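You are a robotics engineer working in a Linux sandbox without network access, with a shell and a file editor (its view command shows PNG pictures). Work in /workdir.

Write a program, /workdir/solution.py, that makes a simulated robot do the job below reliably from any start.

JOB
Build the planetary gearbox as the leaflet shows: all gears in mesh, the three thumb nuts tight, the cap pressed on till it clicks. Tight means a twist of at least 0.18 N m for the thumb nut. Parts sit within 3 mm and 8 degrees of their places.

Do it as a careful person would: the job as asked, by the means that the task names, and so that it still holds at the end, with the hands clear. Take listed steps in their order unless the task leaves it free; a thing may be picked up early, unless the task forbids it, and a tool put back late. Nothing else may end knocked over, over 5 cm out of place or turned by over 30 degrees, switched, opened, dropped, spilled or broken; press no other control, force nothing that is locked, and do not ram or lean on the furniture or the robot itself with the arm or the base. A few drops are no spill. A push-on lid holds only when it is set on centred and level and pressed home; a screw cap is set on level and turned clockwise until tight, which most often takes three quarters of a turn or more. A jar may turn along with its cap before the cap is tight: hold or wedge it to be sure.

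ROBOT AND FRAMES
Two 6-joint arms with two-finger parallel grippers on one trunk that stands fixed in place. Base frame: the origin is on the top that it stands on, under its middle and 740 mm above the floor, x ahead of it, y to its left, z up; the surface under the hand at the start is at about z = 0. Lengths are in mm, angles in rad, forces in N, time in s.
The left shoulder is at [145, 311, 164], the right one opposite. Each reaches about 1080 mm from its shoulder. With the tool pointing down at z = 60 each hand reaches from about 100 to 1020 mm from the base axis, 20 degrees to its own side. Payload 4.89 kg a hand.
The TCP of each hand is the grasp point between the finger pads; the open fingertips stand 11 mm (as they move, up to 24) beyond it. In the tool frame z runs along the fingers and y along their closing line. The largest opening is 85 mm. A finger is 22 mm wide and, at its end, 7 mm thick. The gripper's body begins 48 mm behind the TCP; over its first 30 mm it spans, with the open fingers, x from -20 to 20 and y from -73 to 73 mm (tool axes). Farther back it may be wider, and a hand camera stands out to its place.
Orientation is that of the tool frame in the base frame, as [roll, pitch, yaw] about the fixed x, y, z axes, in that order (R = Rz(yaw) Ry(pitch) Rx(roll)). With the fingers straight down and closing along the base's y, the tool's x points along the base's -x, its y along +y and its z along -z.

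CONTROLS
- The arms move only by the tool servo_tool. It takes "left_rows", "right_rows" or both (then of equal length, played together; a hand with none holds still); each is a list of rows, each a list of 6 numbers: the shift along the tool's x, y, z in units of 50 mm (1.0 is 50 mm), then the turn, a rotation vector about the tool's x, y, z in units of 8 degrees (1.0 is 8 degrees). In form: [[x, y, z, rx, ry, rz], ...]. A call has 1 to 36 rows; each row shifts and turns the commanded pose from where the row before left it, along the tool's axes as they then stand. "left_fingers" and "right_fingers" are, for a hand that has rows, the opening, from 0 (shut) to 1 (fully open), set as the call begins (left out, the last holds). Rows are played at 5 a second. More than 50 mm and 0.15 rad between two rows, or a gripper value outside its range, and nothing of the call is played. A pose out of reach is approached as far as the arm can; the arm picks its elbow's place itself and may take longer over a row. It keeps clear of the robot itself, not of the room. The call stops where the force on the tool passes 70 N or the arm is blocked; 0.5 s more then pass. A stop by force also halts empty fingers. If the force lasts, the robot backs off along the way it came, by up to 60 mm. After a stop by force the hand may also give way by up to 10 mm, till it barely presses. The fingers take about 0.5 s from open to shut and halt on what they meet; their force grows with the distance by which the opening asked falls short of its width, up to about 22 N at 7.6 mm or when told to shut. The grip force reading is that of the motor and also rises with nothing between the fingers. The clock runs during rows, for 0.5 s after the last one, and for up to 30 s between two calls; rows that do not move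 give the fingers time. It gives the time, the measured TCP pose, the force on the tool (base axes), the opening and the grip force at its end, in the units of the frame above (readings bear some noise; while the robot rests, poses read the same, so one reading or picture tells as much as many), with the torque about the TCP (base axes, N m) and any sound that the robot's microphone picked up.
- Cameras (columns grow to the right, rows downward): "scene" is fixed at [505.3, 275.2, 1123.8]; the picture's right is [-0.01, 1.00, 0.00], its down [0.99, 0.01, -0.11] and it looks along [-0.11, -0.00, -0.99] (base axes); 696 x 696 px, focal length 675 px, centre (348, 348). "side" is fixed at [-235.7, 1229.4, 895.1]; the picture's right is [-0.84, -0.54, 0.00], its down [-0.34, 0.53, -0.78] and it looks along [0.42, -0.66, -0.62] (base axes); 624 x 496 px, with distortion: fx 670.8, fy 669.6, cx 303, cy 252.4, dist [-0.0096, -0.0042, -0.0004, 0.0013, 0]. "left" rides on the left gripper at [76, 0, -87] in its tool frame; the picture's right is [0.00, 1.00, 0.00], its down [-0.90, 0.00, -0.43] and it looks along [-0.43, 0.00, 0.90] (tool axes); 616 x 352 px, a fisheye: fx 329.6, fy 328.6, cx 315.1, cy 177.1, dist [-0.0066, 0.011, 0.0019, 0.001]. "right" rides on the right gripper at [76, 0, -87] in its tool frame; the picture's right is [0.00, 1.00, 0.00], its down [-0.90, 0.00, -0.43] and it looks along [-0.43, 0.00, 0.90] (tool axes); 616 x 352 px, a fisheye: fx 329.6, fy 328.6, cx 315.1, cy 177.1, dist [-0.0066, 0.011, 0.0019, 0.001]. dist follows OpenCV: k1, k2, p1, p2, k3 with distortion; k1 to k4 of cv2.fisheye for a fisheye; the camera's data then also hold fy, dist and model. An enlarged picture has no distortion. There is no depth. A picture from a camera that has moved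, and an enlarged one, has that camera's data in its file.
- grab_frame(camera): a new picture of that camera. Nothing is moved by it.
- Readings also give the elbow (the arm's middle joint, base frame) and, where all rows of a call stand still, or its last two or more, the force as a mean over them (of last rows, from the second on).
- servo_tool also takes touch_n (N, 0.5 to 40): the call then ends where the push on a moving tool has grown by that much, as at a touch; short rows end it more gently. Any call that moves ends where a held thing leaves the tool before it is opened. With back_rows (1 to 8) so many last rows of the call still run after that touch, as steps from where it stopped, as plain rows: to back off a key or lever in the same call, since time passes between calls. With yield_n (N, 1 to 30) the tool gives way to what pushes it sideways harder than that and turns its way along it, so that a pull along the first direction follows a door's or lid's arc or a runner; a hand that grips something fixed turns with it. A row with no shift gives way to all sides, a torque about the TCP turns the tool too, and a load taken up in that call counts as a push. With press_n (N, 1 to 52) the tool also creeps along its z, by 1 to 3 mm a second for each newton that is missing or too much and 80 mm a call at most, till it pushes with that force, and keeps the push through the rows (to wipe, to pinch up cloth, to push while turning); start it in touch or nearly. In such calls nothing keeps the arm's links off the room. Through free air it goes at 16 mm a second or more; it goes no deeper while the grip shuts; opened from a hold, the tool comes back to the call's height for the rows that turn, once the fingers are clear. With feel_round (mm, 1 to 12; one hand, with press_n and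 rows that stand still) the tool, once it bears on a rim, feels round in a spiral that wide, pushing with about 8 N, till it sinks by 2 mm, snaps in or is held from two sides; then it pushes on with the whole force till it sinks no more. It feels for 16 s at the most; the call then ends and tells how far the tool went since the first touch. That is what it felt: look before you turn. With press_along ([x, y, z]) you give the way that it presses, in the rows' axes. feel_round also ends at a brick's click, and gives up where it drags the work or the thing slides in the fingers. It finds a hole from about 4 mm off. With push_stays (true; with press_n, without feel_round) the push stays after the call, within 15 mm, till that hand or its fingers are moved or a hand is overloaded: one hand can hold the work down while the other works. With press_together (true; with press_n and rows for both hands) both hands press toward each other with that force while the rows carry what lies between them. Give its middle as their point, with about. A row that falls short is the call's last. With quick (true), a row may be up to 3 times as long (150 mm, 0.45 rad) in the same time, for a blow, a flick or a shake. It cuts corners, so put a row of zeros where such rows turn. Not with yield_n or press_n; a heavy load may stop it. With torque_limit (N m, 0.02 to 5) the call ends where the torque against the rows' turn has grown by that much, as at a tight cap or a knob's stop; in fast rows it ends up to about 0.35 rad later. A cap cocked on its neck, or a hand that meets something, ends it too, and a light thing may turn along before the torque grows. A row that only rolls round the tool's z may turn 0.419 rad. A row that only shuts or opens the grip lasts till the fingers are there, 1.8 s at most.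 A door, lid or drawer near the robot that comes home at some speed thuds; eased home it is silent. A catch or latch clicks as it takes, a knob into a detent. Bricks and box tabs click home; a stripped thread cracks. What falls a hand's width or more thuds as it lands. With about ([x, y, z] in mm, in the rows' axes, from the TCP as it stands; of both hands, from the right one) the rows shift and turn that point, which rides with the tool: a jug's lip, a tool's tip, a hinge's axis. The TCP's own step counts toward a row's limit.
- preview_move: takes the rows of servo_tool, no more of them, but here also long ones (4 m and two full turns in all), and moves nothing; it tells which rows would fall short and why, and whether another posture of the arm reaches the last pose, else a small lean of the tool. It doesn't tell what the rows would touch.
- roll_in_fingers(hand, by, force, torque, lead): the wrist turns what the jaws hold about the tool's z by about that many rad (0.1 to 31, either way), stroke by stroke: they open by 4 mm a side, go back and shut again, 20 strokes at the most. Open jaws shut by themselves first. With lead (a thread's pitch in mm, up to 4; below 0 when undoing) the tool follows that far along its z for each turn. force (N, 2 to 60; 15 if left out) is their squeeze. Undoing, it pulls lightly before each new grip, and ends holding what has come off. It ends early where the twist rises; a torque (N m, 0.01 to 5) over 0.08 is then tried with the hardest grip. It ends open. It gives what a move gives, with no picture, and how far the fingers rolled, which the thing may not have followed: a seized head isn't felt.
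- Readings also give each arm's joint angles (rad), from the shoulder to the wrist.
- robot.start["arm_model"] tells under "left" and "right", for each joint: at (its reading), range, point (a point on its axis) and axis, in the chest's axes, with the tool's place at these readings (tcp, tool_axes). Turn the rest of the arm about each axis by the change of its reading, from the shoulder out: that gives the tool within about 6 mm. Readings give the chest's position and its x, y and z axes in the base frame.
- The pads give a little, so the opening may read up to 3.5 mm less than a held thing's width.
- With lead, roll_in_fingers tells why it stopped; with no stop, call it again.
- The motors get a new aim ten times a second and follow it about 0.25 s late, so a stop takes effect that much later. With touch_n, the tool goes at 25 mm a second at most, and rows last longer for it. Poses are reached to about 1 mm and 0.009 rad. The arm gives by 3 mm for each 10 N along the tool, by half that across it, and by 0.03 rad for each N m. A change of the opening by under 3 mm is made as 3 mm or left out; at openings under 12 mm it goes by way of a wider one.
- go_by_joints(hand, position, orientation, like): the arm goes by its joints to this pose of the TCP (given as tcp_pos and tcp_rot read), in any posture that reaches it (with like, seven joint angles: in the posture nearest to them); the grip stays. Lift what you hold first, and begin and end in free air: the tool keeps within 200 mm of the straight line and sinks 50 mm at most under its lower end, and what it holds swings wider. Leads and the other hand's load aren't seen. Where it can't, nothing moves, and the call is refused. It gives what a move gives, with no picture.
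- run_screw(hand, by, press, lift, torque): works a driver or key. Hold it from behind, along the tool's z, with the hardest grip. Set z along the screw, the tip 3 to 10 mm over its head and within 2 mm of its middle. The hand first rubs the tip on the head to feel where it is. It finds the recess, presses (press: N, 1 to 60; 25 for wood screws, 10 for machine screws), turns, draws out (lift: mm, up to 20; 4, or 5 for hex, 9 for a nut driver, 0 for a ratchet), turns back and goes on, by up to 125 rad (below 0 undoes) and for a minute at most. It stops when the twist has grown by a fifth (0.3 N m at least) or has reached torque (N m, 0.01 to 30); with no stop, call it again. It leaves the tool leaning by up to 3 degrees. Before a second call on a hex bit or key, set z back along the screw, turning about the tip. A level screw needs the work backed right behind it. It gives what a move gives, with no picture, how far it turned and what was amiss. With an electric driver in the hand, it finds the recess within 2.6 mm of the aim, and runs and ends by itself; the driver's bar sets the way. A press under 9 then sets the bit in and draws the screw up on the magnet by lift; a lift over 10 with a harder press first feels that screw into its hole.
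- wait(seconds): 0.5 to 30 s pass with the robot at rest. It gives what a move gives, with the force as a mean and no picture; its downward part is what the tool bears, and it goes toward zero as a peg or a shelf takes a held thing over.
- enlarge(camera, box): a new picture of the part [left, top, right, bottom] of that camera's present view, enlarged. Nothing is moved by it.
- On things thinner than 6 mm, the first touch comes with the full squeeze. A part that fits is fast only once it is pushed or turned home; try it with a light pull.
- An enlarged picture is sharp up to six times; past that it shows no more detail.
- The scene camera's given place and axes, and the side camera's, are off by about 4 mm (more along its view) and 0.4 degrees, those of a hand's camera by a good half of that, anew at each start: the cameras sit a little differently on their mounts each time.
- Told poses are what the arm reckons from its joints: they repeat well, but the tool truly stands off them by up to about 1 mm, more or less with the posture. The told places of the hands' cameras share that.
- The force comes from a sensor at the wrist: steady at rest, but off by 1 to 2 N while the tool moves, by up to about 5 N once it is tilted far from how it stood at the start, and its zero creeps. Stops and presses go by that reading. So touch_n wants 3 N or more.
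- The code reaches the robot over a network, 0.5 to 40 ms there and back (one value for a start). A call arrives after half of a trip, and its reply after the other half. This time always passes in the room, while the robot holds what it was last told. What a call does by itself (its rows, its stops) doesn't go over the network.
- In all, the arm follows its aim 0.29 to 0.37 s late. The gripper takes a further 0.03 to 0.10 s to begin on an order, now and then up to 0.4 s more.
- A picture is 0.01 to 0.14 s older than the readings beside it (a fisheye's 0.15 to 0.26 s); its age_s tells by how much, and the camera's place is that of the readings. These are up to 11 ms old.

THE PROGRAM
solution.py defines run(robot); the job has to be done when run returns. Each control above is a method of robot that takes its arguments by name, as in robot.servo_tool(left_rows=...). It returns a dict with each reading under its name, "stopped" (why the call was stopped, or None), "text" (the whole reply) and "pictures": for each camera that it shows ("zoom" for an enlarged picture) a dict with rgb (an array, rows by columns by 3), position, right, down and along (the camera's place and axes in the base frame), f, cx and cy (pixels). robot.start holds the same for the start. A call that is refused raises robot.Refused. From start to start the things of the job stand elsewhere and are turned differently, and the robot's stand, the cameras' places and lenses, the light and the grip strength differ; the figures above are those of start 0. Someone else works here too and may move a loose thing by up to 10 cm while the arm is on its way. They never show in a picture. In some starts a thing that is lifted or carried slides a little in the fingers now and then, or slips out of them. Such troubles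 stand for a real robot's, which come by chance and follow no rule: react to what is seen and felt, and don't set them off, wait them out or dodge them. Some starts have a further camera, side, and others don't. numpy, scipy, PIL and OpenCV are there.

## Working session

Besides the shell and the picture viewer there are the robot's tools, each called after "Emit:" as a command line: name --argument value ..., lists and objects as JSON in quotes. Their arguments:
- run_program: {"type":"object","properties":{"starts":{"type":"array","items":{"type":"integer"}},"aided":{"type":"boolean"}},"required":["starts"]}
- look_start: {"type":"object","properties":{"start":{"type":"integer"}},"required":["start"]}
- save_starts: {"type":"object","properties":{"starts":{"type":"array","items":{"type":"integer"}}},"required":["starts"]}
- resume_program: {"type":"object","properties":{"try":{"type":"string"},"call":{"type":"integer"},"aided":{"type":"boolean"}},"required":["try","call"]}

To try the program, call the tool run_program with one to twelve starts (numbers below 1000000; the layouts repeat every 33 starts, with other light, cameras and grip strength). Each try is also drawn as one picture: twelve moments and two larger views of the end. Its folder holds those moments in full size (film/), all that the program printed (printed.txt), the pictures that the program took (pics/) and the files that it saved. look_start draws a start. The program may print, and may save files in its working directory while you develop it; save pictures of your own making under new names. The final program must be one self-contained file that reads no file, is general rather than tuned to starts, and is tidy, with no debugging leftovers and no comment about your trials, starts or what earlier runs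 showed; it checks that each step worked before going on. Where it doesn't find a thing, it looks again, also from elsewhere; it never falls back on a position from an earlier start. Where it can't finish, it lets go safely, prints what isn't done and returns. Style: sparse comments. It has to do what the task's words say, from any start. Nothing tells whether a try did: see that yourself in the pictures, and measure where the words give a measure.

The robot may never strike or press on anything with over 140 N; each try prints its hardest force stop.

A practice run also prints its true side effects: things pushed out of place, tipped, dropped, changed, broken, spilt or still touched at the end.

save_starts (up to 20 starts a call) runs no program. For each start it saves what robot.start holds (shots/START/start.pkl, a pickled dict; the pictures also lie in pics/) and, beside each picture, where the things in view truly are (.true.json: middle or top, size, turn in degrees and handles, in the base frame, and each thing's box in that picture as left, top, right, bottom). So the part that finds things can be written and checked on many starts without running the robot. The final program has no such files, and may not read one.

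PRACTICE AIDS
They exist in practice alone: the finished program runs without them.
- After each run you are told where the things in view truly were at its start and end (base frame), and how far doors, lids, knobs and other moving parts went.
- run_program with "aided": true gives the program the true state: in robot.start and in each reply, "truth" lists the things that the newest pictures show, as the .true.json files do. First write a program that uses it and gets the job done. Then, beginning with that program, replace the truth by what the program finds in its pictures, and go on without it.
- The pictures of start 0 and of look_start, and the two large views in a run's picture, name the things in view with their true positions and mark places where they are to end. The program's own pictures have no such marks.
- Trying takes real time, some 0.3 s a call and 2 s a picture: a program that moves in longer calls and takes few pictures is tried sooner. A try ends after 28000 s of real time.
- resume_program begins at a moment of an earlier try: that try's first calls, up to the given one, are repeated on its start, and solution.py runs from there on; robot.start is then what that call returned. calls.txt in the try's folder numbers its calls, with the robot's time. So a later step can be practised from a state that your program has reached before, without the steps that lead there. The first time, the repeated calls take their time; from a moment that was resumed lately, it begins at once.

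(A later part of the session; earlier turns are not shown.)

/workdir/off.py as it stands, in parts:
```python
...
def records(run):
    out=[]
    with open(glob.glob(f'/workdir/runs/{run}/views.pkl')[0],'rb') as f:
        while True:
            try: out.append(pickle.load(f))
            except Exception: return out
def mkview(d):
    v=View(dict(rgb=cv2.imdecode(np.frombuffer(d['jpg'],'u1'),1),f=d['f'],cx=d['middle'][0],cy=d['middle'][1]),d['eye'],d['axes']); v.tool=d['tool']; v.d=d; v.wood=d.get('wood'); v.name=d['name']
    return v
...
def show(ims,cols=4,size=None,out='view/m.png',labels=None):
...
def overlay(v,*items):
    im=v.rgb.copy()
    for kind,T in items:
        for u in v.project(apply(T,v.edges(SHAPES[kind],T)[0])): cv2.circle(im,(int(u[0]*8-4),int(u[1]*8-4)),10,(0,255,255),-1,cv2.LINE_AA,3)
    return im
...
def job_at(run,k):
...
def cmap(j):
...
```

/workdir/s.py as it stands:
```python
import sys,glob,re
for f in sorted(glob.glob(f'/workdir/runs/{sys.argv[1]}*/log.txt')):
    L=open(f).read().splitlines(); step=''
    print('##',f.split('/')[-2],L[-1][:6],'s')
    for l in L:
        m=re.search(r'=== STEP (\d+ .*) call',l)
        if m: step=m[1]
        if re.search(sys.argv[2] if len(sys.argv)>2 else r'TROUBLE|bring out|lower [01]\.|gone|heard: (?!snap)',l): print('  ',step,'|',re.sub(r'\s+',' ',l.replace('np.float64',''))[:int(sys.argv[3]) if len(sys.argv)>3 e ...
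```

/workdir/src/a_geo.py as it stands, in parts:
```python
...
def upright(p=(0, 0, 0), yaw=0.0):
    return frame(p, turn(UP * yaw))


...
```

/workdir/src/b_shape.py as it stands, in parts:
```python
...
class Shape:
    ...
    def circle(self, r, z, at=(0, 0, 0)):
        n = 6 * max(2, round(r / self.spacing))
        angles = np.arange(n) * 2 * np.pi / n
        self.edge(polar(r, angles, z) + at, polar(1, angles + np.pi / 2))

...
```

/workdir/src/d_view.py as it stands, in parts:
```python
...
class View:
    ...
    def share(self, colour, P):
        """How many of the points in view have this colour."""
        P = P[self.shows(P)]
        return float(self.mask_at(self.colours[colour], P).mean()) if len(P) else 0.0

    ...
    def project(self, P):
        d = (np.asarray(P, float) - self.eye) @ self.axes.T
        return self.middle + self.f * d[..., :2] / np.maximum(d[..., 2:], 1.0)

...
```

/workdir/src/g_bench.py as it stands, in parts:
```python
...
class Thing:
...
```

```bash
cd /workdir && python3 s.py 018 'stroke end|  roll' 125 | sed 's/stopped in//; s/the twist at the wrist//' | head -100
```

```text
## 018_start13  3232  s
   14 nut |  2114 stroke end 49.48 [-0.03 -0.02 0.04] [ 2.3 -2.3 1.7] 25.2 None
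   14 nut |  2163 roll [377.3 45.4 131.3] 16.21  rose to the torque asked for fingers rolled: 0.0 | strokes: 2 | st
   15 nut |  2492 stroke end 39.03 [ 0.03 0.1 -0.14] [-0.8 -0.3 2.6] 25.2  row 7 (right hand): the torque grew by the amount as
   15 nut |  2556 roll [290.1 103. 129.8] -11.8  rose to the torque asked for fingers rolled: 0.262 | strokes: 2 | 
   16 nut |  2890 stroke end 38.24 [ 0.03 0.05 -0.12] [ 0.2 0.4 -0.3] 25.2  row 10 (right hand): the torque grew by the amount 
   16 nut |  2973 roll [252.3 5.3 130.4] 136.88  rose to the torque asked for fingers rolled: 0.0 | strokes: 2 | st
## 018_start14  2162  s
   14 nut |  1977 stroke end 44.01 [ 0.05 0. -0.17] [0.1 0.6 1.3] 25.2  row 3 (right hand): the torque grew by the amount asked
   14 nut |  2020 roll [363.8 -24. 131.2] 8.02  rose to the torque asked for fingers rolled: 0.0 | strokes: 2 | sto
## 018_start15  3441  s
   14 nut |  1974 stroke end 39.81 [ 0.04 -0.01 -0.12] [0.8 0.3 0.5] 25.1  row 20 (left hand): the torque grew by the amount as
   14 nut |  2010 roll [329.8 147.5 129.6] 135.1 None fingers rolled: 0.698 | strokes: 1
   14 nut |  2046 roll [331.6 148.1 129.8] 127.02  rose to the torque asked for fingers rolled: 0.0 | strokes: 2 | 
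   15 nut |  2522 stroke end 44.46 [-0.01 -0.03 0.01] [-0.2 0.1 1.4] 0.0  row 6 (left hand): the held thing left the tool; the 
   15 nut |  2533 roll [240.9 195.4 134.8] -77.69 the jaws are shut, and hold nothing fingers rolled: 0.0 | strokes: 0 | stopped: the jaw
   15 nut |  2535 roll [240.9 195.4 134.8] -77.69 the jaws are shut, and hold nothing fingers rolled: 0.0 | strokes: 0 | stopped: the jaw
   15 nut |  2538 roll [240.9 195.4 134.8] -77.69 the jaws are shut, and hold nothing fingers rolled: 0.0 | strokes: 0 | stopped: the jaw
## 018_start16  3166  s
   14 nut |  2068 stroke end 42.51 [-0.03 0.13 -0.13] [1. 0.7 0.5] 25.2  row 4 (right hand): the torque grew by the amount aske
   14 nut |  2102 roll [353.1 -16. 133. ] -44.0 None fingers rolled: 0.698 | strokes: 1
   14 nut |  2151 roll [352.8 -16.4 133.2] -57.52  rose to the torque asked for fingers rolled: 0.087 | strokes: 2 
   15 nut |  2446 stroke end 38.07 [-0.02 0.03 -0.17] [0.4 0.7 0.1] 25.2  row 9 (left hand): the torque grew by the amount aske
   15 nut |  2506 roll [281.1 63.1 128.7] 57.98  rose to the torque asked for fingers rolled: 0.0 | strokes: 2 | st
   16 nut |  2895 stroke end 38.18 [ 0. 0.07 -0.19] [0.1 0.2 0.7] 25.2  row 7 (right hand): the torque grew by the amount asked
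   16 nut |  2947 roll [250.6 -34.6 130.9] -24.92  rose to the torque asked for fingers rolled: 0.0 | strokes: 2 | 
## 018_start17  3837  s
   14 nut |  1894 stroke end 39.08 [ 0.07 -0.04 -0.2 ] [ 0.3 -0.2 1.2] 25.2  row 7 (left hand): the torque grew by the amount a
   14 nut |  1974 roll [260.7 96.5 129.5] -137.4  rose to the torque asked for fingers rolled: 0.401 | strokes: 2 |
   14 nut |  2061 stroke end 0.3 [-0.03 0.12 -0.23] [0.8 0.2 0.3] 25.2  row 3 (left hand): the torque grew by the amount asked;
   14 nut |  2105 roll [260.3 95.8 130.9] 31.4  rose to the torque asked for fingers rolled: 0.0 | strokes: 2 | sto
   15 nut |  2464 stroke end 43.69 [ 0.01 -0.02 -0.01] [ 0.8 0.3 -1.3] 0.0  row 9 (left hand): the held thing left the tool; th
   15 nut |  2476 roll [217.2 190.5 130.5] 3.78 the jaws are shut, and hold nothing fingers rolled: 0.0 | strokes: 0 | stopped: the jaws 
   15 nut |  2486 roll [217.2 190.5 130.5] 3.78 the jaws are shut, and hold nothing fingers rolled: 0.0 | strokes: 0 | stopped: the jaws 
   15 nut |  2496 roll [217.2 190.5 130.5] 3.78 the jaws are shut, and hold nothing fingers rolled: 0.0 | strokes: 0 | stopped: the jaws 
   15 nut |  2583 stroke end 0.24 [-0.07 -0.04 -0.19] [-0.3 0.4 -0.9] 25.2  row 3 (left hand): the torque grew by the amount as
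   15 nut |  2625 roll [193.9 183.1 131.3] 26.59  rose to the torque asked for fingers rolled: 0.0 | strokes: 2 | s
## 018_start18  1307  s
## 018_start21  3073  s
   14 nut |  1946 stroke end 43.15 [-0.06 0. 0.02] [-3.1 -0.5 1.4] 0.0  row 5 (left hand): the held thing left the tool; the co
   14 nut |  1961 roll [312.3 165.4 129.7] 44.29 the jaws are shut, and hold nothing fingers rolled: 0.0 | strokes: 0 | stopped: the jaws
   14 nut |  1972 roll [312.3 165.4 129.7] 44.29 the jaws are shut, and hold nothing fingers rolled: 0.0 | strokes: 0 | stopped: the jaws
   14 nut |  1981 roll [312.3 165.4 129.7] 44.29 the jaws are shut, and hold nothing fingers rolled: 0.0 | strokes: 0 | stopped: the jaws
## 018_start22  3186  s
   14 nut |  2089 stroke end 38.97 [ 0.06 0.05 -0.19] [ 1.3 -0.3 -0.7] 25.2  row 14 (left hand): the torque grew by the amount 
   14 nut |  2136 roll [198.5 75.3 129.5] -162.83  rose to the torque asked for fingers rolled: 0.105 | strokes: 2 
   15 nut |  2467 stroke end 38.08 [-0.05 0. -0.23] [-0.5 -0.3 0.6] 25.2  row 5 (right hand): the torque grew by the amount ask
   15 nut |  2505 roll [280.3 10.6 130.1] -22.98  rose to the torque asked for fingers rolled: 0.0 | strokes: 2 | s
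   16 nut |  2858 stroke end 38.27 [-0.08 0.05 -0.16] [ 3.2 1.2 -0.6] 25.2  row 10 (left hand): the torque grew by the amount a
   16 nut |  2935 roll [292.3 115.3 131.5] 51.57  rose to the torque asked for fingers rolled: 0.0 | strokes: 2 | s
## 018_start24  3476  s
   14 nut |  2057 stroke end 39.91 [ 0.04 -0.1 -0.11] [-0.9 0.3 0.3] 25.3  row 21 (right hand): the torque grew by the amount a
   14 nut |  2107 roll [ 168.1 -101.3 128.7] -127.08  rose to the torque asked for fingers rolled: 0.0 | strokes: 2
   15 nut |  2542 stroke end 43.42 [ 0.02 -0.04 -0.12] [0.8 0.2 0. ] 25.3  row 11 (right hand): the torque grew by the amount a
   15 nut |  2596 roll [248.1 -39.6 130. ] -68.53  rose to the torque asked for fingers rolled: 0.0 | strokes: 2 | 
   16 nut |  3194 stroke end 47.12 [-0.1 -0.01 -0.03] [-2.4 0.8 -0.6] 25.3 None
   16 nut |  3264 roll [176.7 34.1 132. ] 16.79  rose to the torque asked for fingers rolled: 0.0 | strokes: 2 | st
## 018_start25  2947  s
   14 nut |  1887 stroke end 39.06 [ 0.11 -0.1 -0.36] [ 0.6 -0.5 0.5] 25.2  row 8 (left hand): the torque grew by the amount as
   14 nut |  1951 roll [363.1 299.3 130.5] -60.73  rose to the torque asked for fingers rolled: 0.0 | strokes: 2 | 
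   15 nut |  2318 stroke end 38.35 [ 0.01 -0.05 -0.33] [ 0.7 -0.2 0.3] 25.2  row 8 (left hand): the torque grew by the amount a
   15 nut |  2363 roll [265.8 334.3 131.3] -66.29  rose to the torque asked for fingers rolled: 0.0 | strokes: 2 | 
   16 nut |  2709 stroke end 38.12 [ 0.18 -0.06 -0.29] [ 0. -0.8 1. ] 25.5  row 6 (left hand): the torque grew by the amount as
   16 nut |  2755 roll [277.5 232.6 130.8] -84.4  rose to the torque asked for fingers rolled: 0.0 | strokes: 2 | s
## 018_start28  3079  s
   14 nut |  2075 stroke end 38.87 [-0.05 0.09 -0.22] [-0.2 -0.4 0.5] 25.2  row 12 (right hand): the torque grew by the amount 
   14 nut |  2120 roll [181.6 -86.3 130.7] -75.0  rose to the torque asked for fingers rolled: 0.017 | strokes: 2 |
   15 nut |  2483 stroke end 38.38 [-0.13 0.05 -0.2 ] [ 0.9 1.4 -0.2] 25.2  row 8 (right hand): the torque grew by the amount a
   15 nut |  2527 roll [249.3 -8.5 130.9] -29.97  rose to the torque asked for fingers rolled: 0.0 | strokes: 2 | s
   16 nut |  2912 stroke end 38.42 [-0.08 0.11 -0.22] [1. 0.6 0.4] 25.2  row 8 (right hand): the torque grew by the amount aske
   16 nut |  2970 roll [148.6 11.9 130.8] -32.89  rose to the torque asked for fingers rolled: 0.0 | strokes: 2 | s
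## 018_start6  2970  s
   14 nut |  1829 stroke end 38.84 [ 0.09 -0.2 -0.19] [-0.7 0.2 0.7] 25.3  row 5 (right hand): the torque grew by the amount as
   14 nut |  1882 roll [ 257.4 -100.2 130.6] -12.61  rose to the torque asked for fingers rolled: 0.0 | strokes: 2 
   15 nut |  2259 stroke end 39.11 [ 0.04 -0.08 -0.2 ] [-0.5 0. 0. ] 25.3  row 8 (right hand): the torque grew by the amount as
   15 nut |  2303 roll [ 346.6 -150.4 127.9] -45.26  rose to the torque asked for fingers rolled: 0.017 | strokes: 
   16 nut |  2650 stroke end 38.37 [ 0.05 -0.06 -0.16] [ 0.6 0.3 -0.2] 25.3  row 8 (right hand): the torque grew by the amount 
   16 nut |  2695 roll [349.2 -46.3 130.6] -48.19  rose to the torque asked for fingers rolled: 0.0 | strokes: 2 | 
```

```bash
cd /workdir && grep -h -A22 "def tighten" runs/017_start21/*.py 2>/dev/null | head -30; ls runs/017_start21; grep roll_in runs/017_start21/calls.txt | head -4 | cut -c1-200; python3 s.py 017 '  roll' 400 | sed 's/the twist at the wrist//g' | sed -E 's/\[[^]]*\]//; s/\| stopped.*//' | grep -v '^##' | cut -c1-100| head -40; grep -h "  roll" runs/018_start17/log.txt | head -1 | cut -c1-600
```

```text
    def tighten(self, arm):
        """Runs the nut most of the way down in quick strokes, then turns it until it is tight."""
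        start, (back, on) = arm.goal, self.stroke_range(arm)
        log('range', back / DEG, on / DEG)  # dev
        angle, turned = 0.0, 0.0

        def turning(a, b, ahead=0.0):
            depth = ahead + PITCH * turned / (2 * np.pi)
            return [start @ upright(UP * depth, a + t * (b - a)) for t in np.r_[0, even(int(abs(b - a) / 0.4) + 1)]]
        while turned < FREE_TURN - 0.1 and on > back:
            end = min(on, angle + FREE_TURN - turned)
            if end > angle and not arm.play(turning(angle, end, 1.3), torque_limit=0.25):
                break
            turned, angle = turned + end - angle, back
            arm.play(turning(end, end), arm.gripped + 8.5, rest=1)
            arm.play(turning(end, back))
            arm.play([arm.goal], 0, rest=1)
        for by in (5, 3, 3, 3, 6, 6, 6, 6):
            arm.roll(by=by, lead=PITCH, torque=TORQUE)
            log('  roll', arm.pose[:3, 3], yaw_of(arm.pose) / DEG, arm.stopped, extra(arm.text))  # dev
            if 'torque asked' in (arm.stopped or ''):
                return True
        return False
calls.txt
film
film.png
log.txt
pics
printed.txt
solution.py
states.pkl
views.pkl
478 830.9 s roll_in_fingers
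532 953.7 s roll_in_fingers
583 1075.8 s roll_in_fingers
584 1102.3 s roll_in_fingers
   14 nut |  1660 roll  119.52  rose to the torque asked for fingers rolled: 3.648 | strokes: 4 
   15 nut |  2044 roll  146.39 it turns too hard, or the strokes slip, at about 0.28 N m fingers rol
   15 nut |  2120 roll  94.31 None fingers rolled: 3.002 | strokes: 3
   15 nut |  2200 roll  38.27 None fingers rolled: 2.985 | strokes: 3
   15 nut |  2266 roll  161.29  rose to the torque asked for fingers rolled: 0.89 | strokes: 2 
   16 nut |  2647 roll  31.68 None fingers rolled: 4.992 | strokes: 2
   16 nut |  2854 roll  37.41  rose to the torque asked for fingers rolled: 2.478 | strokes: 6 
   14 nut |  1615 roll  141.41  rose to the torque asked for fingers rolled: 4.032 | strokes: 3 
   15 nut |  1953 roll  160.08  rose to the torque asked for fingers rolled: 2.81 | strokes: 3 
   16 nut |  2259 roll  175.61  rose to the torque asked for fingers rolled: 3.578 | strokes: 3 
   14 nut |  1602 roll  118.03  rose to the torque asked for fingers rolled: 4.049 | strokes: 4 
   15 nut |  1971 roll  100.9  rose to the torque asked for fingers rolled: 2.81 | strokes: 3 
   16 nut |  2312 roll  83.71 None fingers rolled: 4.992 | strokes: 4
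   16 nut |  2453 roll  30.48 None fingers rolled: 3.002 | strokes: 3
   16 nut |  2605 roll  88.18  rose to the torque asked for fingers rolled: 1.815 | strokes: 4 
   14 nut |  1567 roll  164.9  rose to the torque asked for hardest press of base, trunk or arm so f
   15 nut |  1940 roll  177.9  rose to the torque asked for hardest press of base, trunk or arm so f
   16 nut |  2251 roll  169.71  rose to the torque asked for hardest press of base, trunk or arm so 
   14 nut |  1675 roll  178.02  rose to the torque asked for fingers rolled: 4.014 | strokes: 3 
   15 nut |  2046 roll  97.12  rose to the torque asked for fingers rolled: 3.159 | strokes: 3 
   16 nut |  2473 roll  -141.58  rose to the torque asked for fingers rolled: 3.578 | strokes: 3 
   14 nut |  1618 roll  -172.4  rose to the torque asked for fingers rolled: 3.648 | strokes: 3 
   15 nut |  2006 roll  174.69  rose to the torque asked for fingers rolled: 2.758 | strokes: 4 
   16 nut |  2333 roll  -139.92  rose to the torque asked for fingers rolled: 3.211 | strokes: 3 
   14 nut |  1536 roll  -114.99 None fingers rolled: 4.992 | strokes: 3
   14 nut |  1582 roll  73.4 None fingers rolled: 3.002 | strokes: 2
   14 nut |  1686 roll  81.47 None fingers rolled: 3.002 | strokes: 3
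   14 nut |  1799 roll  90.01 None fingers rolled: 3.002 | strokes: 3
   14 nut |  1955 roll  116.48  rose to the torque asked for fingers rolled: 5.603 | strokes: 5 
   15 nut |  2272 roll  -150.11  rose to the torque asked for fingers rolled: 2.81 | strokes: 3 
   16 nut |  2656 roll  91.27 None fingers rolled: 4.992 | strokes: 2
   16 nut |  2763 roll  99.41 None fingers rolled: 3.002 | strokes: 3
   16 nut |  2864 roll  -174.69  rose to the torque asked for fingers rolled: 0.384 | strokes: 2 
   14 nut |  1664 roll  -171.2  rose to the torque asked for fingers rolled: 4.014 | strokes: 3 
   15 nut |  2031 roll  -121.24  rose to the torque asked for fingers rolled: 3.142 | strokes: 3 
   16 nut |  2377 roll  -131.72  rose to the torque asked for fingers rolled: 3.595 | strokes: 3 
 1974   roll [260.7  96.5 129.5] -137.4 the twist at the wrist rose to the torque asked for fingers rolled: 0.401 | strokes: 2 | stopped: the twist at the wrist rose to the torque asked for
```

```bash
cd /workdir && for s in 016_start0 016_start3 016_start12 017_start0 017_start3 017_start4 017_start8 017_start10 017_start21 017_start25 017_start26 018_start6 018_start22 018_start25 018_start28; do echo -n "$s: "; awk '/STEP 14/,/STEP 18/' runs/$s/log.txt | grep " gearbox " | sed -E 's/.*\] (-?[0-9.]+) moved.*/\1/' | tr '\n' ' ' | cut -c1-150; echo; done; awk '/STEP 14/,/STEP 15/' runs/018_start16/log.txt | grep -B8 -A6 "stroke end" | sed 's/np.float64//g; s/  */ /g' | cut -c1-170
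```

```text
016_start0: 
016_start3: 
016_start12: -88.33 -91.38 -91.53 -91.45 -90.9 -91.55 -91.88 -92.09 

017_start0: -91.32 -91.27 -91.32 -94.06 -93.93 -94.03 -91.99 -94.41 

017_start3: 21.13 21.17 21.03 20.4 20.12 19.65 18.81 18.91 

017_start4: -91.73 -94.71 -94.68 -94.67 -94.84 -94.36 -94.18 -94.16 

017_start8: -84.6 -85.06 -85.23 -88.25 -88.22 -88.07 -88.14 -87.95 

017_start10: -91.51 -93.89 -93.19 -93.4 -93.38 -93.18 -93.32 -93.22 

017_start21: 168.73 168.87 168.97 168.53 168.35 161.93 165.14 159.94  2620 TROUBLE the gearbox is not where it was 165.24 168.56 -165.41  2860 TROUBLE the gearbox 

017_start25: -78.15 -78.08 -78.06 -79.07 -79.24 -79.8 -80.19 -80.17 

017_start26: -90.07 -93.13 -92.99 -95.15 -94.91 -95.03 -94.91 -95.2 

018_start6: 93.84 91.05 91.37 88.79 88.9 88.78 88.81 88.73 

018_start22: 88.68 82.94 82.98 82.18 82.18 82.6 82.31 82.32 

018_start25: -78.31 -80.99 -80.83 -81.65 -82.06 -83.74 -83.62 -83.71 

018_start28: 170.72 168.81 168.99 168.22 168.0 168.0 167.39 167.3 

 1965 play right 2 {'right_fingers': 0.0} [354.4 -14.6 132.7] err [ 0.3 0.31 -0.01] F [ 1.3 -0.8 0.8] w 25.5 
 2037 play right 36 {'torque_limit': 0.3} [353.1 -15.6 129.5] err [-0.97 -0.63 0.44] F [-1.8 -2.3 0.8] w 25.5 
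 2049 play right 5 {'torque_limit': 0.3} [353.3 -15.4 129.5] err [-0.77 -0.43 0.54] F [-2.9 -1.8 0.4] w 25.2 
 2049 stroke 42.41 [-0.07 0.16 0.21]
 2052 play right 3 {'right_fingers': 0.38705882352941173} [354.1 -14.5 133.1] err [0.03 0.48 1.14] F [0.9 0.3 0.1] w 33.3 
 2055 play right 13 {} [354. -14.4 132.7] err [-0.07 0.58 0.74] F [0.5 0.4 0.1] w 33.3 
 2060 play right 2 {'right_fingers': 0.0} [354.2 -14.3 132.8] err [0.14 0.6 0.74] F [0.2 0.6 1.9] w 25.2 
 2068 play right 36 {'torque_limit': 0.3} [354.5 -14.7 131.8] err [0.43 0.26 3.49] F [1. 0.7 0.5] w 25.2 stopped in row 4 (right hand): the torque grew by the amount aske
 2068 stroke end 42.51 [-0.03 0.13 -0.13] [1. 0.7 0.5] 25.2 stopped in row 4 (right hand): the torque grew by the amount asked; the commanded pose is now the measured one
 2072 play right 1 {} [354.2 -14.7 132.1] err [-0.3 0. -1.7] F [-0.1 0.5 -3.6] w 25.2 
 2102 roll [353.1 -16. 133. ] -44.0 None fingers rolled: 0.698 | strokes: 1
 2151 roll [352.8 -16.4 133.2] -57.52 the twist at the wrist rose to the torque asked for fingers rolled: 0.087 | strokes: 2 | stopped: the twist at the wrist rose to the
 2153 play right 4 {'right_fingers': 0.3635294117647059} [352.8 -16.4 133.2] err [0. 0. 0.] F [0.7 0.6 0.5] w 30.4 
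 2155 play right 8 {} [352.9 -16.7 183.5] err [ 0.1 -0.3 0.3] F [ 0.3 0.4 -0.2] w 30.4 
 2157 gearbox 189 0.48 [293.85 3.52 -0.29] -102.76 moved [-0.62 11.26 -1.09]
```

```bash
cd /workdir && for s in 0 21 4 ; do echo "## $s"; awk '/STEP 14/,/STEP 17/' runs/017_start$s/log.txt | grep -E "STEP|torque_limit|  roll|nut on|inspect" | sed 's/np.float64//g; s/  */ /g; s/the twist at the wrist//g; s/{.torque_limit.: 0.25}//; s/play (left|right)//' | sed -E 's/\| stopped.*//' | cut -c1-150 | head -42; done
```

```text
## 0
 1311 === STEP 14 nut call 432
 1360 nut on [-0.04 0.08 6.13]
 1367 play left 5  [363.2 278.6 136.3] err [0.37 0.05 0.98] F [ 0.5 -1.2 2.8] w 25.6 
 1390 play left 13  [363.1 278.1 135.6] err [ 0.27 -0.45 0.53] F [-0.9 -3.9 3.4] w 25.6 
 1413 play left 13  [363.3 278.4 134.8] err [ 0.47 -0.16 0.48] F [-0.3 0.3 0.5] w 25.6 
 1434 play left 13  [363.2 278.3 133.6] err [ 0.37 -0.26 0.03] F [-0.8 -0.2 0.4] w 25.6 
 1460 play left 13  [362.1 277.8 133.2] err [-0.74 -0.77 0.38] F [-4.5 -2.6 1.4] w 25.6 
 1484 play left 13  [363.3 278.2 132.3] err [ 0.46 -0.37 0.23] F [ 3.8 -0.1 0.5] w 25.6 
 1510 play left 13  [362.9 277.8 131.9] err [ 0.06 -0.78 0.58] F [-0.9 -2.9 2.9] w 25.6 
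 1539 play left 13  [362.9 278.5 131. ] err [ 0.05 -0.08 0.43] F [-1.5 0.6 -0.5] w 25.6 
 1660 roll [363.4 278.6 130.3] 119.52  rose to the torque asked for fingers rolled: 3.648 | strokes: 4 
 1671 inspect 188 nut 0.92 [-0.59 0.42 -0.27] [-0.03 0.09 26.78]
 1671 === STEP 15 nut call 486
 1748 nut on [-1.16 0.08 5.97]
 1765 play left 11  [274.6 332.4 136.1] err [-0.64 0.01 0.36] F [-4. -3.2 3.9] w 25.6 
 1799 play left 13  [275.1 333.2 135.5] err [-0.14 0.8 0.39] F [-0.2 0.1 0.1] w 25.6 
 1831 play left 13  [275.2 332.7 134.6] err [-0.04 0.3 0.24] F [-0.5 -0.6 -0.1] w 25.6 
 1858 play left 13  [275.1 332.7 134.1] err [-0.15 0.3 0.49] F [ 0.2 -0.1 0.8] w 25.6 
 1882 play left 13  [274.9 332.7 133.7] err [-0.35 0.29 0.84] F [-0.7 -0.2 3.1] w 25.6 
 1910 play left 13  [275.3 332.8 132.1] err [ 0.05 0.39 -0.01] F [-0.3 3.1 0.1] w 25.6 
 1943 play left 13  [274.7 332.5 131.8] err [-0.56 0.09 0.44] F [-1.5 3.5 0.1] w 25.6 
 1968 play left 7  [274.6 332.7 131.3] err [-0.66 0.28 0.69] F [-4.9 0.1 3.4] w 25.6 
 2044 roll [274.3 333.1 131.1] 146.39 it turns too hard, or the strokes slip, at about 0.28 N m fingers rolled: 2.827 | strokes: 3 
 2120 roll [274.7 334.1 131. ] 94.31 None fingers rolled: 3.002 | strokes: 3
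 2200 roll [275.7 333. 130.6] 38.27 None fingers rolled: 2.985 | strokes: 3
 2266 roll [275.8 333.4 130.6] 161.29  rose to the torque asked for fingers rolled: 0.89 | strokes: 2 
 2275 inspect 196 nut 0.92 [-0.26 -0.02 -0.3 ] [-0.12 0.1 20.31]
 2275 === STEP 16 nut call 544
 2331 nut on [-0.24 0.11 6.21]
 2349 play left 15  [268.8 229.5 135.8] err [-0.28 -0.01 0.45] F [-0.1 -0.5 -0.3] w 25.6 
 2383 play left 15  [269. 229.4 135.3] err [-0.08 -0.1 0.82] F [-1. -0.3 3.7] w 25.6 
 2418 play left 15  [268.6 229.3 133.5] err [-0.47 -0.2 -0.1 ] F [-3.1 -0.4 0.1] w 25.6 
 2458 play left 15  [269.2 229.3 132.8] err [ 0.13 -0.2 0.07] F [ 0.2 -1.6 0.1] w 25.6 
 2498 play left 15  [269.1 229.4 132.1] err [ 0.03 -0.09 0.25] F [-3.2 -0.5 0.7] w 25.6 
 2541 play left 15  [269.2 229.4 131.2] err [ 0.13 -0.09 0.22] F [ 0.9 -0.2 -0.4] w 25.6 
 2567 play left 5  [268.9 229.4 131.3] err [-0.16 -0.08 1.2 ] F [-3.8 -0.9 4. ] w 25.6 
 2647 roll [267.7 230.3 130.9] 31.68 None fingers rolled: 4.992 | strokes: 2
 2854 roll [266.6 230.5 130.1] 37.41  rose to the torque asked for fingers rolled: 2.478 | strokes: 6 
 2869 inspect 204 nut 0.36 [-0.58 0.53 0.21] [-0.41 -0.62 7.18]
 2869 === STEP 17 crank call 596
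## 21
 1272 === STEP 14 nut call 432
 1317 nut on [-0.27 -0.21 6.25]
 1327 play left 9  [311.6 166.2 136.1] err [-0. -0.05 0.57] F [-0.9 -0.1 4.1] w 25.6 
 1353 play left 15  [311.5 166.3 135.4] err [-0.1 0.05 0.37] F [-0.2 -0.4 0.9] w 25.6 
 1378 play left 15  [311.4 166.1 134.3] err [-0.2 -0.15 0.15] F [ 0.3 -0.5 0.8] w 25.6 
 1400 play left 15  [311.4 166.3 133.7] err [-0.2 0.06 0.42] F [ 0.4 -0.3 0.5] w 25.6 
 1425 play left 15  [311.3 166.3 132.6] err [-0.29 0.06 0.2 ] F [0.2 0. 1.1] w 25.6 
 1452 play left 15  [311.3 166.1 131.6] err [-0.29 -0.13 0.07] F [-0.4 -0.6 0.7] w 25.6 
 1477 play left 11  [311.2 166.2 131.2] err [-0.39 -0.03 0.55] F [-1.4 0.3 1.9] w 25.6 
 1602 roll [311. 166.1 130.4] 118.03  rose to the torque asked for fingers rolled: 4.049 | strokes: 4 
 1614 inspect 191 nut 0.92 [-0.32 0.42 -0.19] [-0.31 -0.18 22.58]
 1614 === STEP 15 nut call 482
 1674 nut on [ 0.1 -0.04 5.99]
 1685 play left 7  [380.4 243.5 136.9] err [0.52 0.1 0.89] F [2.9 2.3 3.2] w 25.6 
 1716 play left 13  [379.7 243.2 135.8] err [-0.18 -0.2 0.17] F [0.7 0.9 1.3] w 25.6 
 1746 play left 13  [380.1 243.4 135.4] err [0.22 0. 0.52] F [3.5 2.6 3.3] w 25.6 
 1775 play left 13  [379.9 243.3 134.6] err [ 0.02 -0.1 0.47] F [0. 1. 1.1] w 25.6 
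 1800 play left 13  [380.1 243.3 134.1] err [ 0.22 -0.1 0.72] F [4.5 3. 0.5] w 25.6 
 1827 play left 13  [380.1 243. 133.3] err [ 0.22 -0.39 0.67] F [ 1.9 -1.3 0.8] w 25.6 
 1855 play left 13  [380.2 243.2 133. ] err [ 0.32 -0.19 1.12] F [2.5 3.2 2.8] w 25.6 
 1887 play left 11  [380.6 243.5 132.1] err [0.73 0.11 0.97] F [2.7 2.6 3.4] w 25.6 
 1971 roll [380.4 243.9 131.3] 100.9  rose to the torque asked for fingers rolled: 2.81 | strokes: 3 
 1978 inspect 199 nut 0.89 [-0.22 0.34 -0. ] [-0.18 -0.09 13.97]
 1978 === STEP 16 nut call 536
 2023 nut on [-0.93 -0.03 5.89]
 2037 play left 13  [278.2 263.7 135.6] err [-0.73 -0.13 0.8 ] F [-3.9 0.7 4.3] w 25.6 
 2067 play left 15  [278.7 264.5 134.6] err [-0.23 0.66 0.55] F [-2.9 4.7 0.8] w 25.6 
 2095 play left 15  [278.6 263.8 133.6] err [-0.33 -0.04 0.43] F [-0.4 0.1 0.3] w 25.6 
 2120 play left 15  [278.6 264.3 133.2] err [-0.32 0.45 0.9 ] F [-2.6 3.5 3.9] w 25.6 
 2150 play left 15  [279.5 264.1 132.1] err [0.58 0.25 0.68] F [3.4 0.9 2.4] w 25.6 
 2182 play left 15  [278.8 264.2 131.1] err [-0.12 0.35 0.55] F [2.9 2.3 2.9] w 25.6 
 2208 play left 7  [277.8 263.9 130.2] err [-1.12 0.04 0.53] F [-6. 4.3 5.4] w 25.6 
 2312 roll [277.5 264.3 129.6] 83.71 None fingers rolled: 4.992 | strokes: 4
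 2453 roll [283. 262.1 130.7] 30.48 None fingers rolled: 3.002 | strokes: 3
 2605 roll [284. 261.3 131.9] 88.18  rose to the torque asked for fingers rolled: 1.815 | strokes: 4 
## 4
 1215 === STEP 14 nut call 407
 1274 nut on [0.39 0.33 5.58]
 1286 play right 9  [372.5 17.5 137.7] err [0.44 0.75 0.93] F [2.1 1.9 2.4] w 25.7 
 1314 play right 13  [372.4 16.3 136.6] err [ 0.34 -0.45 0.33] F [ 2.9 -1.4 1.2] w 25.7 
 1341 play right 13  [372.3 16.3 135.6] err [ 0.23 -0.45 0.08] F [ 2.4 -2.6 1.2] w 25.7 
 1366 play right 13  [372.5 16.1 135.1] err [ 0.43 -0.65 0.33] F [ 2.8 -2.6 1.2] w 25.7 
 1392 play right 13  [372.5 16.4 134.4] err [ 0.43 -0.35 0.38] F [ 2.5 -2.7 1.3] w 25.7 
 1415 play right 13  [372.5 16.5 133.8] err [ 0.42 -0.25 0.53] F [ 2.1 -2. 1. ] w 25.7 
 1441 play right 13  [372.2 15.5 132.9] err [ 0.12 -1.25 0.38] F [ 2.8 -2. 1.2] w 25.7 
 1466 play right 9  [373.1 16.5 132.3] err [ 1.02 -0.25 0.53] F [3.7 0.2 0.9] w 25.7 
 1536 roll [372.1 16.1 131.8] -114.99 None fingers rolled: 4.992 | strokes: 3
 1582 roll [372.9 16.3 131.8] 73.4 None fingers rolled: 3.002 | strokes: 2
 1686 roll [372.7 15.3 131.4] 81.47 None fingers rolled: 3.002 | strokes: 3
 1799 roll [373.9 16. 131.3] 90.01 None fingers rolled: 3.002 | strokes: 3
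 1955 roll [373.4 11.9 131.5] 116.48  rose to the torque asked for fingers rolled: 5.603 | strokes: 5 
 1963 inspect 178 nut 0.89 [-0.15 -0.28 0.21] [-0.08 -0. 9.52]
 1963 === STEP 15 nut call 468
 2004 nut on [-0.65 0.24 5.93]
 2032 play right 15  [287.6 71. 136.7] err [-0.11 0.67 0.53] F [-1.3 3.3 0.7] w 25.7 
 2058 play right 15  [287.4 71.2 135.7] err [-0.31 0.87 0.4 ] F [-2.7 2.1 0.8] w 25.7 
 2083 play right 15  [287.8 71.2 134.7] err [0.09 0.87 0.28] F [-1.8 2.4 0.5] w 25.7 
 2107 play right 15  [287.4 70.5 133.8] err [-0.32 0.17 0.25] F [-1.8 2.2 0.5] w 25.7 
 2140 play right 15  [287.5 70.7 132.9] err [-0.22 0.37 0.23] F [-3.2 3.5 0.4] w 25.7 
 2177 play right 15  [287.5 70.7 131.8] err [-0.22 0.36 0. ] F [-1.6 2.2 1.3] w 25.7 
 2197 play right 5  [287.6 70.4 132.3] err [-0.12 0.06 1.38] F [-1.4 -0.8 3.6] w 25.7 
 2272 roll [287.2 70.6 131.5] -150.11  rose to the torque asked for fingers rolled: 2.81 | strokes: 3 
 2281 inspect 186 nut 0.93 [ 0.04 -0.14 0.07] [ 0.06 -0.14 43.58]
 2281 === STEP 16 nut call 521
 2331 nut on [-0.35 -0.22 6.16]
 2362 play right 15  [279.2 -32.7 136.8] err [ 0.31 0.23 -0.09] F [1. 0.1 0.5] w 25.7 
 2394 play right 15  [278.9 -32.9 136.3] err [0.01 0.03 0.28] F [ 0.2 -0.4 0.3] w 25.7 
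 2433 play right 15  [278.8 -33.1 135.1] err [-0.1 -0.17 -0.04] F [ 0.3 -1.3 0.6] w 25.7 
 2470 play right 15  [278.8 -32.9 134.6] err [-0.1 0.03 0.33] F [ 0.5 -0.1 0.4] w 25.7 
 2509 play right 15  [278.7 -33. 133.7] err [-0.2 -0.07 0.31] F [-0.4 -0.6 0.4] w 25.7 
 2549 play right 15  [278.7 -32.6 133.2] err [-0.2 0.33 0.68] F [-2.4 1.5 0.4] w 25.7 
 2575 play right 5  [278.6 -33.6 132.3] err [-0.3 -0.67 0.66] F [-2.2 -3.4 3.5] w 25.7 
 2656 roll [277.4 -33.3 131.8] 91.27 None fingers rolled: 4.992 | strokes: 2
 2763 roll [277.6 -33.1 131.7] 99.41 None fingers rolled: 3.002 | strokes: 3
 2864 roll [277.4 -33.4 131.7] -174.69  rose to the torque asked for fingers rolled: 0.384 | strokes: 2 
 2877 inspect 194 nut 0.92 [-0.24 -0.04 0.32] [ 0.22 -0.16 24.99]
 2877 === STEP 17 crank call 576
```

```bash
cd /workdir && grep -E "cap" runs/018_start28/log.txt | sed 's/np.float64//g; s/  */ /g' | cut -c1-200 | tail -12; echo; grep -B14 -A8 -m1 "could not be lifted" runs/018_start18/log.txt | sed 's/np.float64//g; s/  */ /g' | cut -c1-220; echo; grep -m1 -B3 "leant" runs/018_start22/log.txt | sed 's/  */ /g' | cut -c1-400;  grep -m2 -B1 "blocked\|leant" runs/018_start15/log.txt | sed 's/  */ /g' | cut -c1-500
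```

```text
 47 examine 12 left [309.75 -80.16 6. ] [('cap', 0.92)] [312.25 -79.99 -0.04] 0.0
 102 examine 23 left [ 652.6 1049.87 6. ] [('cap', 0.1)] [ 652.55 1042.04 0. ] 0.0
 116 examine 26 right [ 606.22 -160.73 6. ] [('cap', 0.2)] [ 632.76 -158.42 0.01] 0.0
 161 examine 38 right [ 236.77 -586.78 6. ] [('cap', 0.36)] [ 235.83 -583.16 -0.01] 0.0
 176 examine 42 right [ 366.58 -585.5 6. ] [('cap', 0.39)] [ 366.43 -583.36 -0. ] 0.0
 2550 gone cap [312.25 -79.99 -0.04]
 3061 === STEP 18 cap call 636
 3078 rummage 223 cap 0.87 [280.44 -75.31 76.45] 155.7
 3079 fetch cap right [280.44 -75.31 76.45] cost 5474.27 unavoidable 0.09 [(5475.02), (5474.27)]
 3079 bring out cap right 1206.53 [-41.57 -24. 0. ]

 1056 play left 8 {} [337.1 188. 151.6] err [-0.3 0.08 -0.1 ] F [ 0.2 0. -0.4] w 18.7 
 1058 gearbox 119 0.77 [337.04 187.59 0.32] -66.29 moved [-0.28 -0.18 -0.02]
 1063 inspect 120 middle carrier 0.82 [ 1.07 0.19 -0.12] 0.08 level 0.82 [1.1 0.12 0. ]
 1063 === STEP 7 ring call 272
 1063 fetch ring left [197.97 551.93 -0.07] cost 1.45 unavoidable 0.07 [(1.45), (11.95)]
 1063 bring out ring left 0.07 [-8. 13.86 0. ]
 1063 travel left [224.98 511.49 97.91] yaw 29.43 extra 0.0 16
 1069 play left 18 {'left_fingers': 0.3052941176470588} [225.3 511.8 97.4] err [ 0.32 0.31 -0.51] F [0.4 0.2 0.4] w 25.5 
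 1076 locate 122 ring 0.74 0.74 moved [-0.91 4.98 0.01] free z -0.19 tilt 0.27 [197.05 556.91 -0.06] -0.63
 1080 play left 14 {'touch_n': 6} [224.4 517.1 55.8] err [ 0.37 0.67 -0.64] F [0.6 0.5 0.3] w 25.5 
 1086 locate 123 ring 0.74 0.74 moved [0.08 0.02 0.04] free z -0.32 tilt 0.43 [197.13 556.92 -0.02] -0.49
 1089 play left 8 {'touch_n': 6} [224.5 517.1 34.2] err [ 0.3 0.59 -0.51] F [0.3 0.9 0.7] w 25.5 
 1092 play left 4 {'left_fingers': 0.0} [224.5 517.1 34.2] err [ 0.26 0.51 -0.45] F [0.5 0.6 0.6] w 12.9 
 1095 play left 9 {} [224.9 516.1 107.2] err [ 0.63 -0.55 -2.39] F [0.1 0.4 0. ] w 0.0 stopped in row 7 (left hand): the held thing left the tool; the commanded pose is now the measured one stopped in row 7 (left hand): 
 1095 TROUBLE the ring could not be lifted: stopped in row 7 (left hand): the held thing left the tool; the commanded pose is now the measured one
 1099 play left 12 {} [224.8 516. 197.9] err [-0.1 -0.1 0.7] F [-0.3 0.5 -0.2] w 0.0 
 1099 travel left [224.8 516. 330. ] yaw 30.0 extra 0.0 5
 1103 play left 7 {'left_fingers': 1.0} [224.6 515.7 330.7] err [-0.2 -0.3 0.7] F [ 0.5 0.1 -0.8] w 85.3 
 1109 examine 125 left [193.54 570.87 11.8 ] [('ring', 0.78)] [195.56 571. -0.05] 113.45
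 1110 fetch ring left [195.56 571. -0.05] cost 0.76 unavoidable 0.07 [(0.76), (18.28)]
 1110 travel left [224.44 609.96 98.83] yaw -36.55 extra 0.0 14
 1116 play left 16 {'left_fingers': 0.3052941176470588} [224.1 610. 99.4] err [-0.34 0.04 0.57] F [ 0.2 -0.2 0.1] w 25.8 
 1123 locate 127 ring 0.76 0.77 moved [ 0.65 -0.17 -0.01] free z -0.15 tilt 0.27 [196.21 570.83 -0.06] 113.47

 1206 travel left [ 161.5 -293.41 98.86] yaw 36.26 extra 0.0 48
 1208 park right 0.09 [ -37.72 -879.73 390. ]
 1220 play right 36 {} [ 266.7 -528.3 390.3] err [-1.11 -0.26 0.3 ] F [0.1 0. 0.4] w 22.8 
 1226 play right 19 {} [ -39.3 -879.8 391. ] err [-1.58 -0.07 1. ] F [-0.5 0.2 -0.2] w 22.8 the right upper arm leant on something, up to 24 N
 2996 travel right [ 160. -790. 420.] yaw 90.0 extra 0.0 9
 2999 play right 11 {} [ 232.2 -768.5 421.5] err [72.2 21.5 1.5] F [-0.5 -0.5 -0.4] w 85.1 stopped in row 8 (right hand): the arm was blocked (upper arm on something outside); the commanded pose is now the measured one the right upper arm leant on something, up to 81 N | hardest press of base, trunk or arm so far: 81 N | stops so far: 1 | stopped in row 8 (right hand): the arm was blocked (upper arm on something outside); the commanded pose is now the measured one
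 2999 TROUBLE the right arm did not get there: stopped in row 8 (right hand): the arm was blocked (upper arm on something outside); the commanded pose is now the measured one
```

```bash
cd /workdir && awk '/could not be lifted/,0' runs/018_start18/log.txt | sed -n '10,22p' | sed 's/np.float64//g; s/  */ /g' | cut -c1-200; python3 - <<'E'
from off import *
ims=[];lab=[]
R=records('018_start28'); d=[d for d in R if d['n']==223][0]; v=mkview(d); ims.append(overlay(v,('cap',d['pose']))); lab.append('28 rummage')
W=[d for d in R if d['name'].startswith('wide')]
for d in W[-3:-1]:
    v=mkview(d); u=v.project(np.array([312.25,-80,6])).astype(int); print(d['n'],u,v.share('wood',Thing('cap',upright((312.25,-80,0))).cloud))
    im=v.rgb.copy(); cv2.circle(im,tuple(u.tolist()),14,(255,0,255),1); ims.append(im); lab.append(d['n'])
for s in (22,15):
    ims.append(Image.open(glob.glob(f'shots/{s}/pics/*scene.png')[0])); lab.append(s)
ims.append(Image.open(glob.glob(f'shots/18/pics/*scene.png')[0])); lab.append(18)
show(ims,3,600,labels=lab)
E
```

```text
 1127 play left 13 {'touch_n': 6} [225.2 609.8 57.2] err [ 0.12 0. -0.17] F [0.3 0.1 0.3] w 25.8 
 1130 locate 128 ring 0.74 0.74 moved [ 0.2 -0.2 -0.1] free z -0.22 tilt 0.31 [196.4 570.63 -0.15] 113.48
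 1133 play left 9 {'touch_n': 6} [225.2 610.1 32.3] err [-0.07 0.49 -0.18] F [-0.1 -0.3 -0.2] w 25.8 
 1135 play left 4 {'left_fingers': 0.0} [225.2 609.9 32.3] err [-0.06 0.23 -0.16] F [ 0.1 -0.2 0.1] w 12.9 
 1140 play left 9 {} [225.4 609.1 107.4] err [ 0.15 -0.6 -0.04] F [ 0.3 0.1 -1.4] w 12.9 
 1143 hold 129 ring 0.72 0.72 [ 0.11 0.26 0.16 0.06 -0.22 -0.1 ] [ 0.11 0.28 0.19 0.04 -0.24 -0.1 ]
 1145 travel left [308.57 148.12 181.33] yaw 143.63 extra 0.62 45
 1145 TROUBLE the left arm has no clear way
 1147 travel left [317.09 231.97 181.33] yaw 23.63 extra 0.63 64
 1147 TROUBLE the left arm has no clear way
 1148 travel left [385.45 182.67 181.33] yaw -96.37 extra 0.63 21
 1148 TROUBLE the left arm has no clear way
 1149 travel left [308.57 148.12 181.33] yaw 143.63 extra 0.62 45
213 [528 489] 0.4583333333333333
221 [378 292] 0.5416666666666666
```

View /workdir/view/m.png

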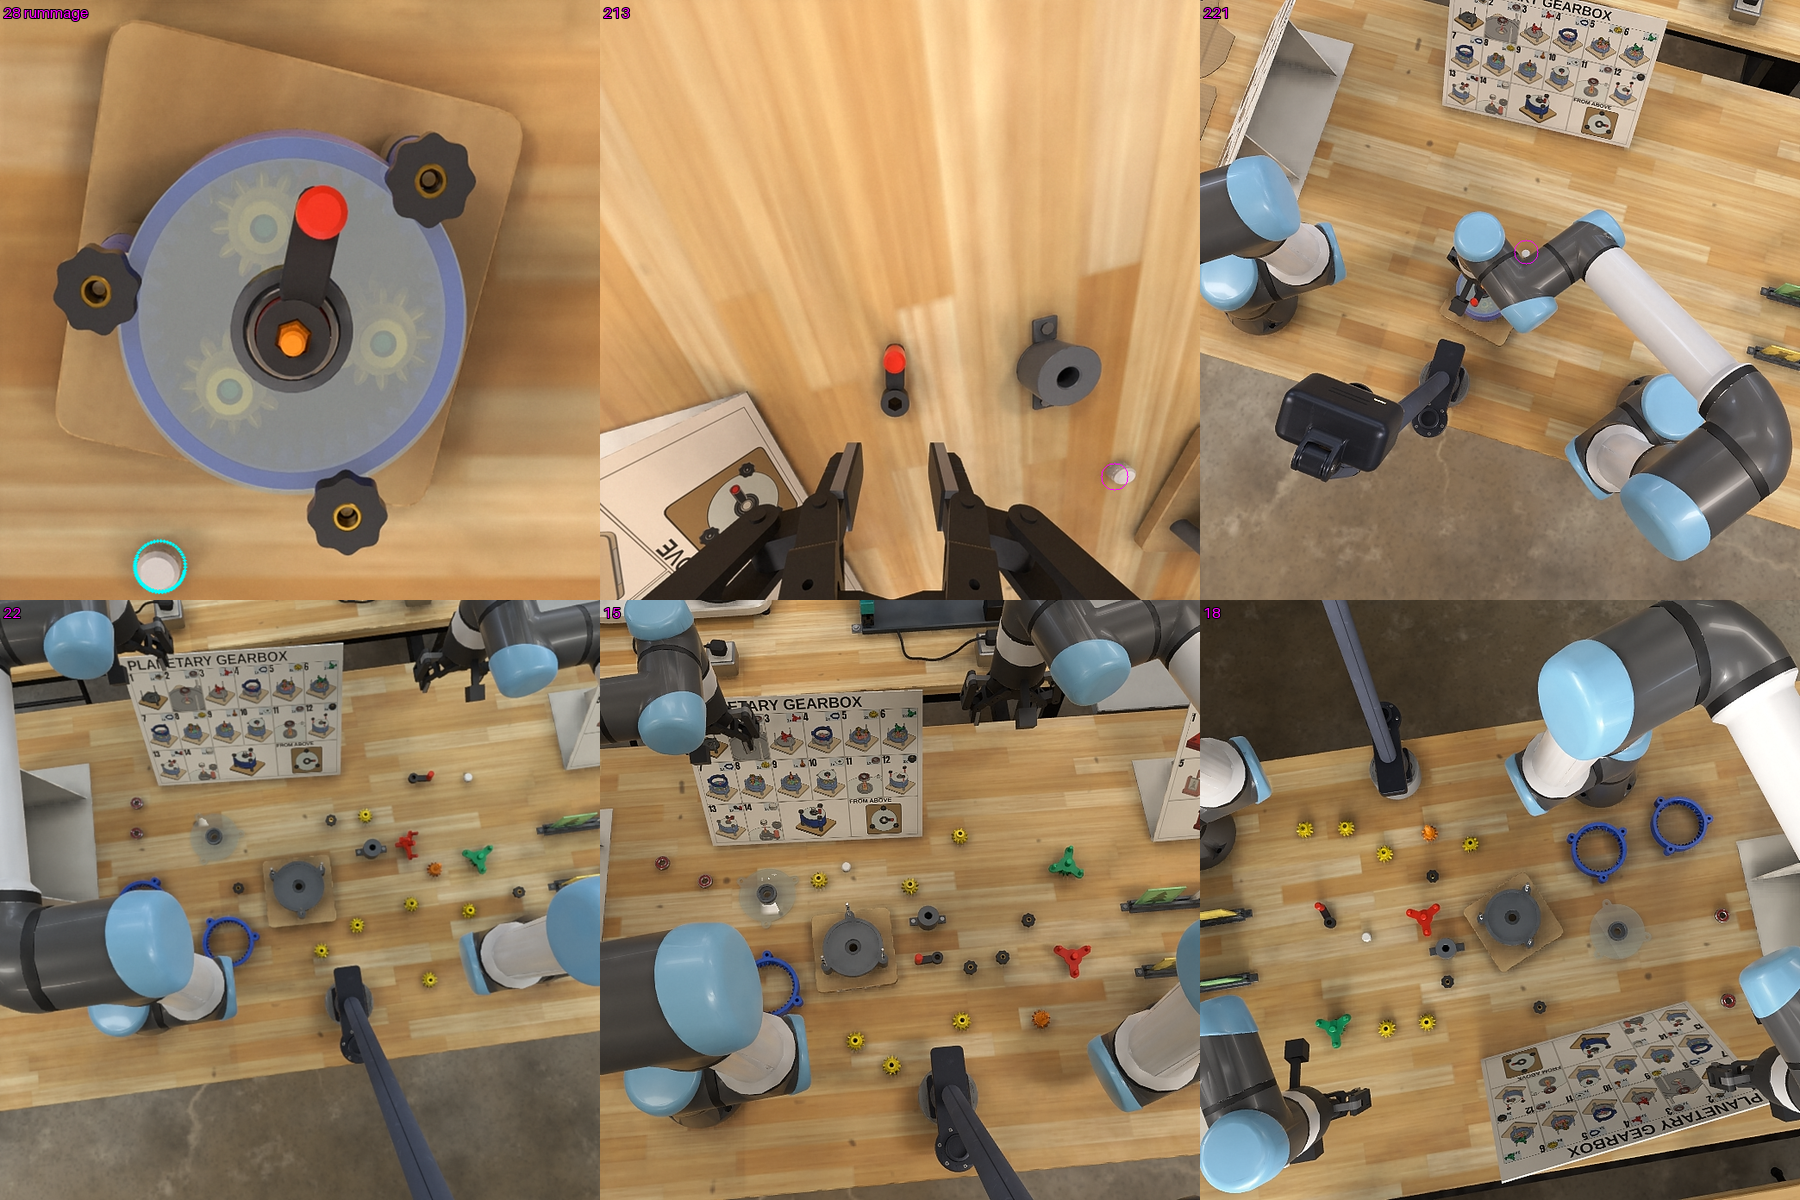

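```bash
cd /workdir && python3 - <<'E'
from off import *
ims=[];lab=[]
for s in (22,15):
    j=job_at(f'018_start{s}',9); ims.append(cmap(j)); lab.append(s)
    R=records(f'018_start{s}')
    W=[d for d in R if d['name']=='wide right'][2:4]
    for d in W:
        v=mkview(d); im=v.rgb.copy()
        for x in range(0,700,100):
            for y in range(-900,-300,100):
                u=v.project(np.array([x,y,0.])).astype(int); cv2.circle(im,tuple(u.tolist()),2,(255,0,255),-1)
                if x%200==0 and y%200==0: cv2.putText(im,f'{x//100},{y//100}',tuple(u.tolist()),0,0.4,(0,0,255))
        ims.append(im); lab.append(d['n'])
show(ims,3,620,labels=lab)
E
ls shots/15/pics shots/22/pics | grep side.png
```

```text
000_side.png
000_side.png
```

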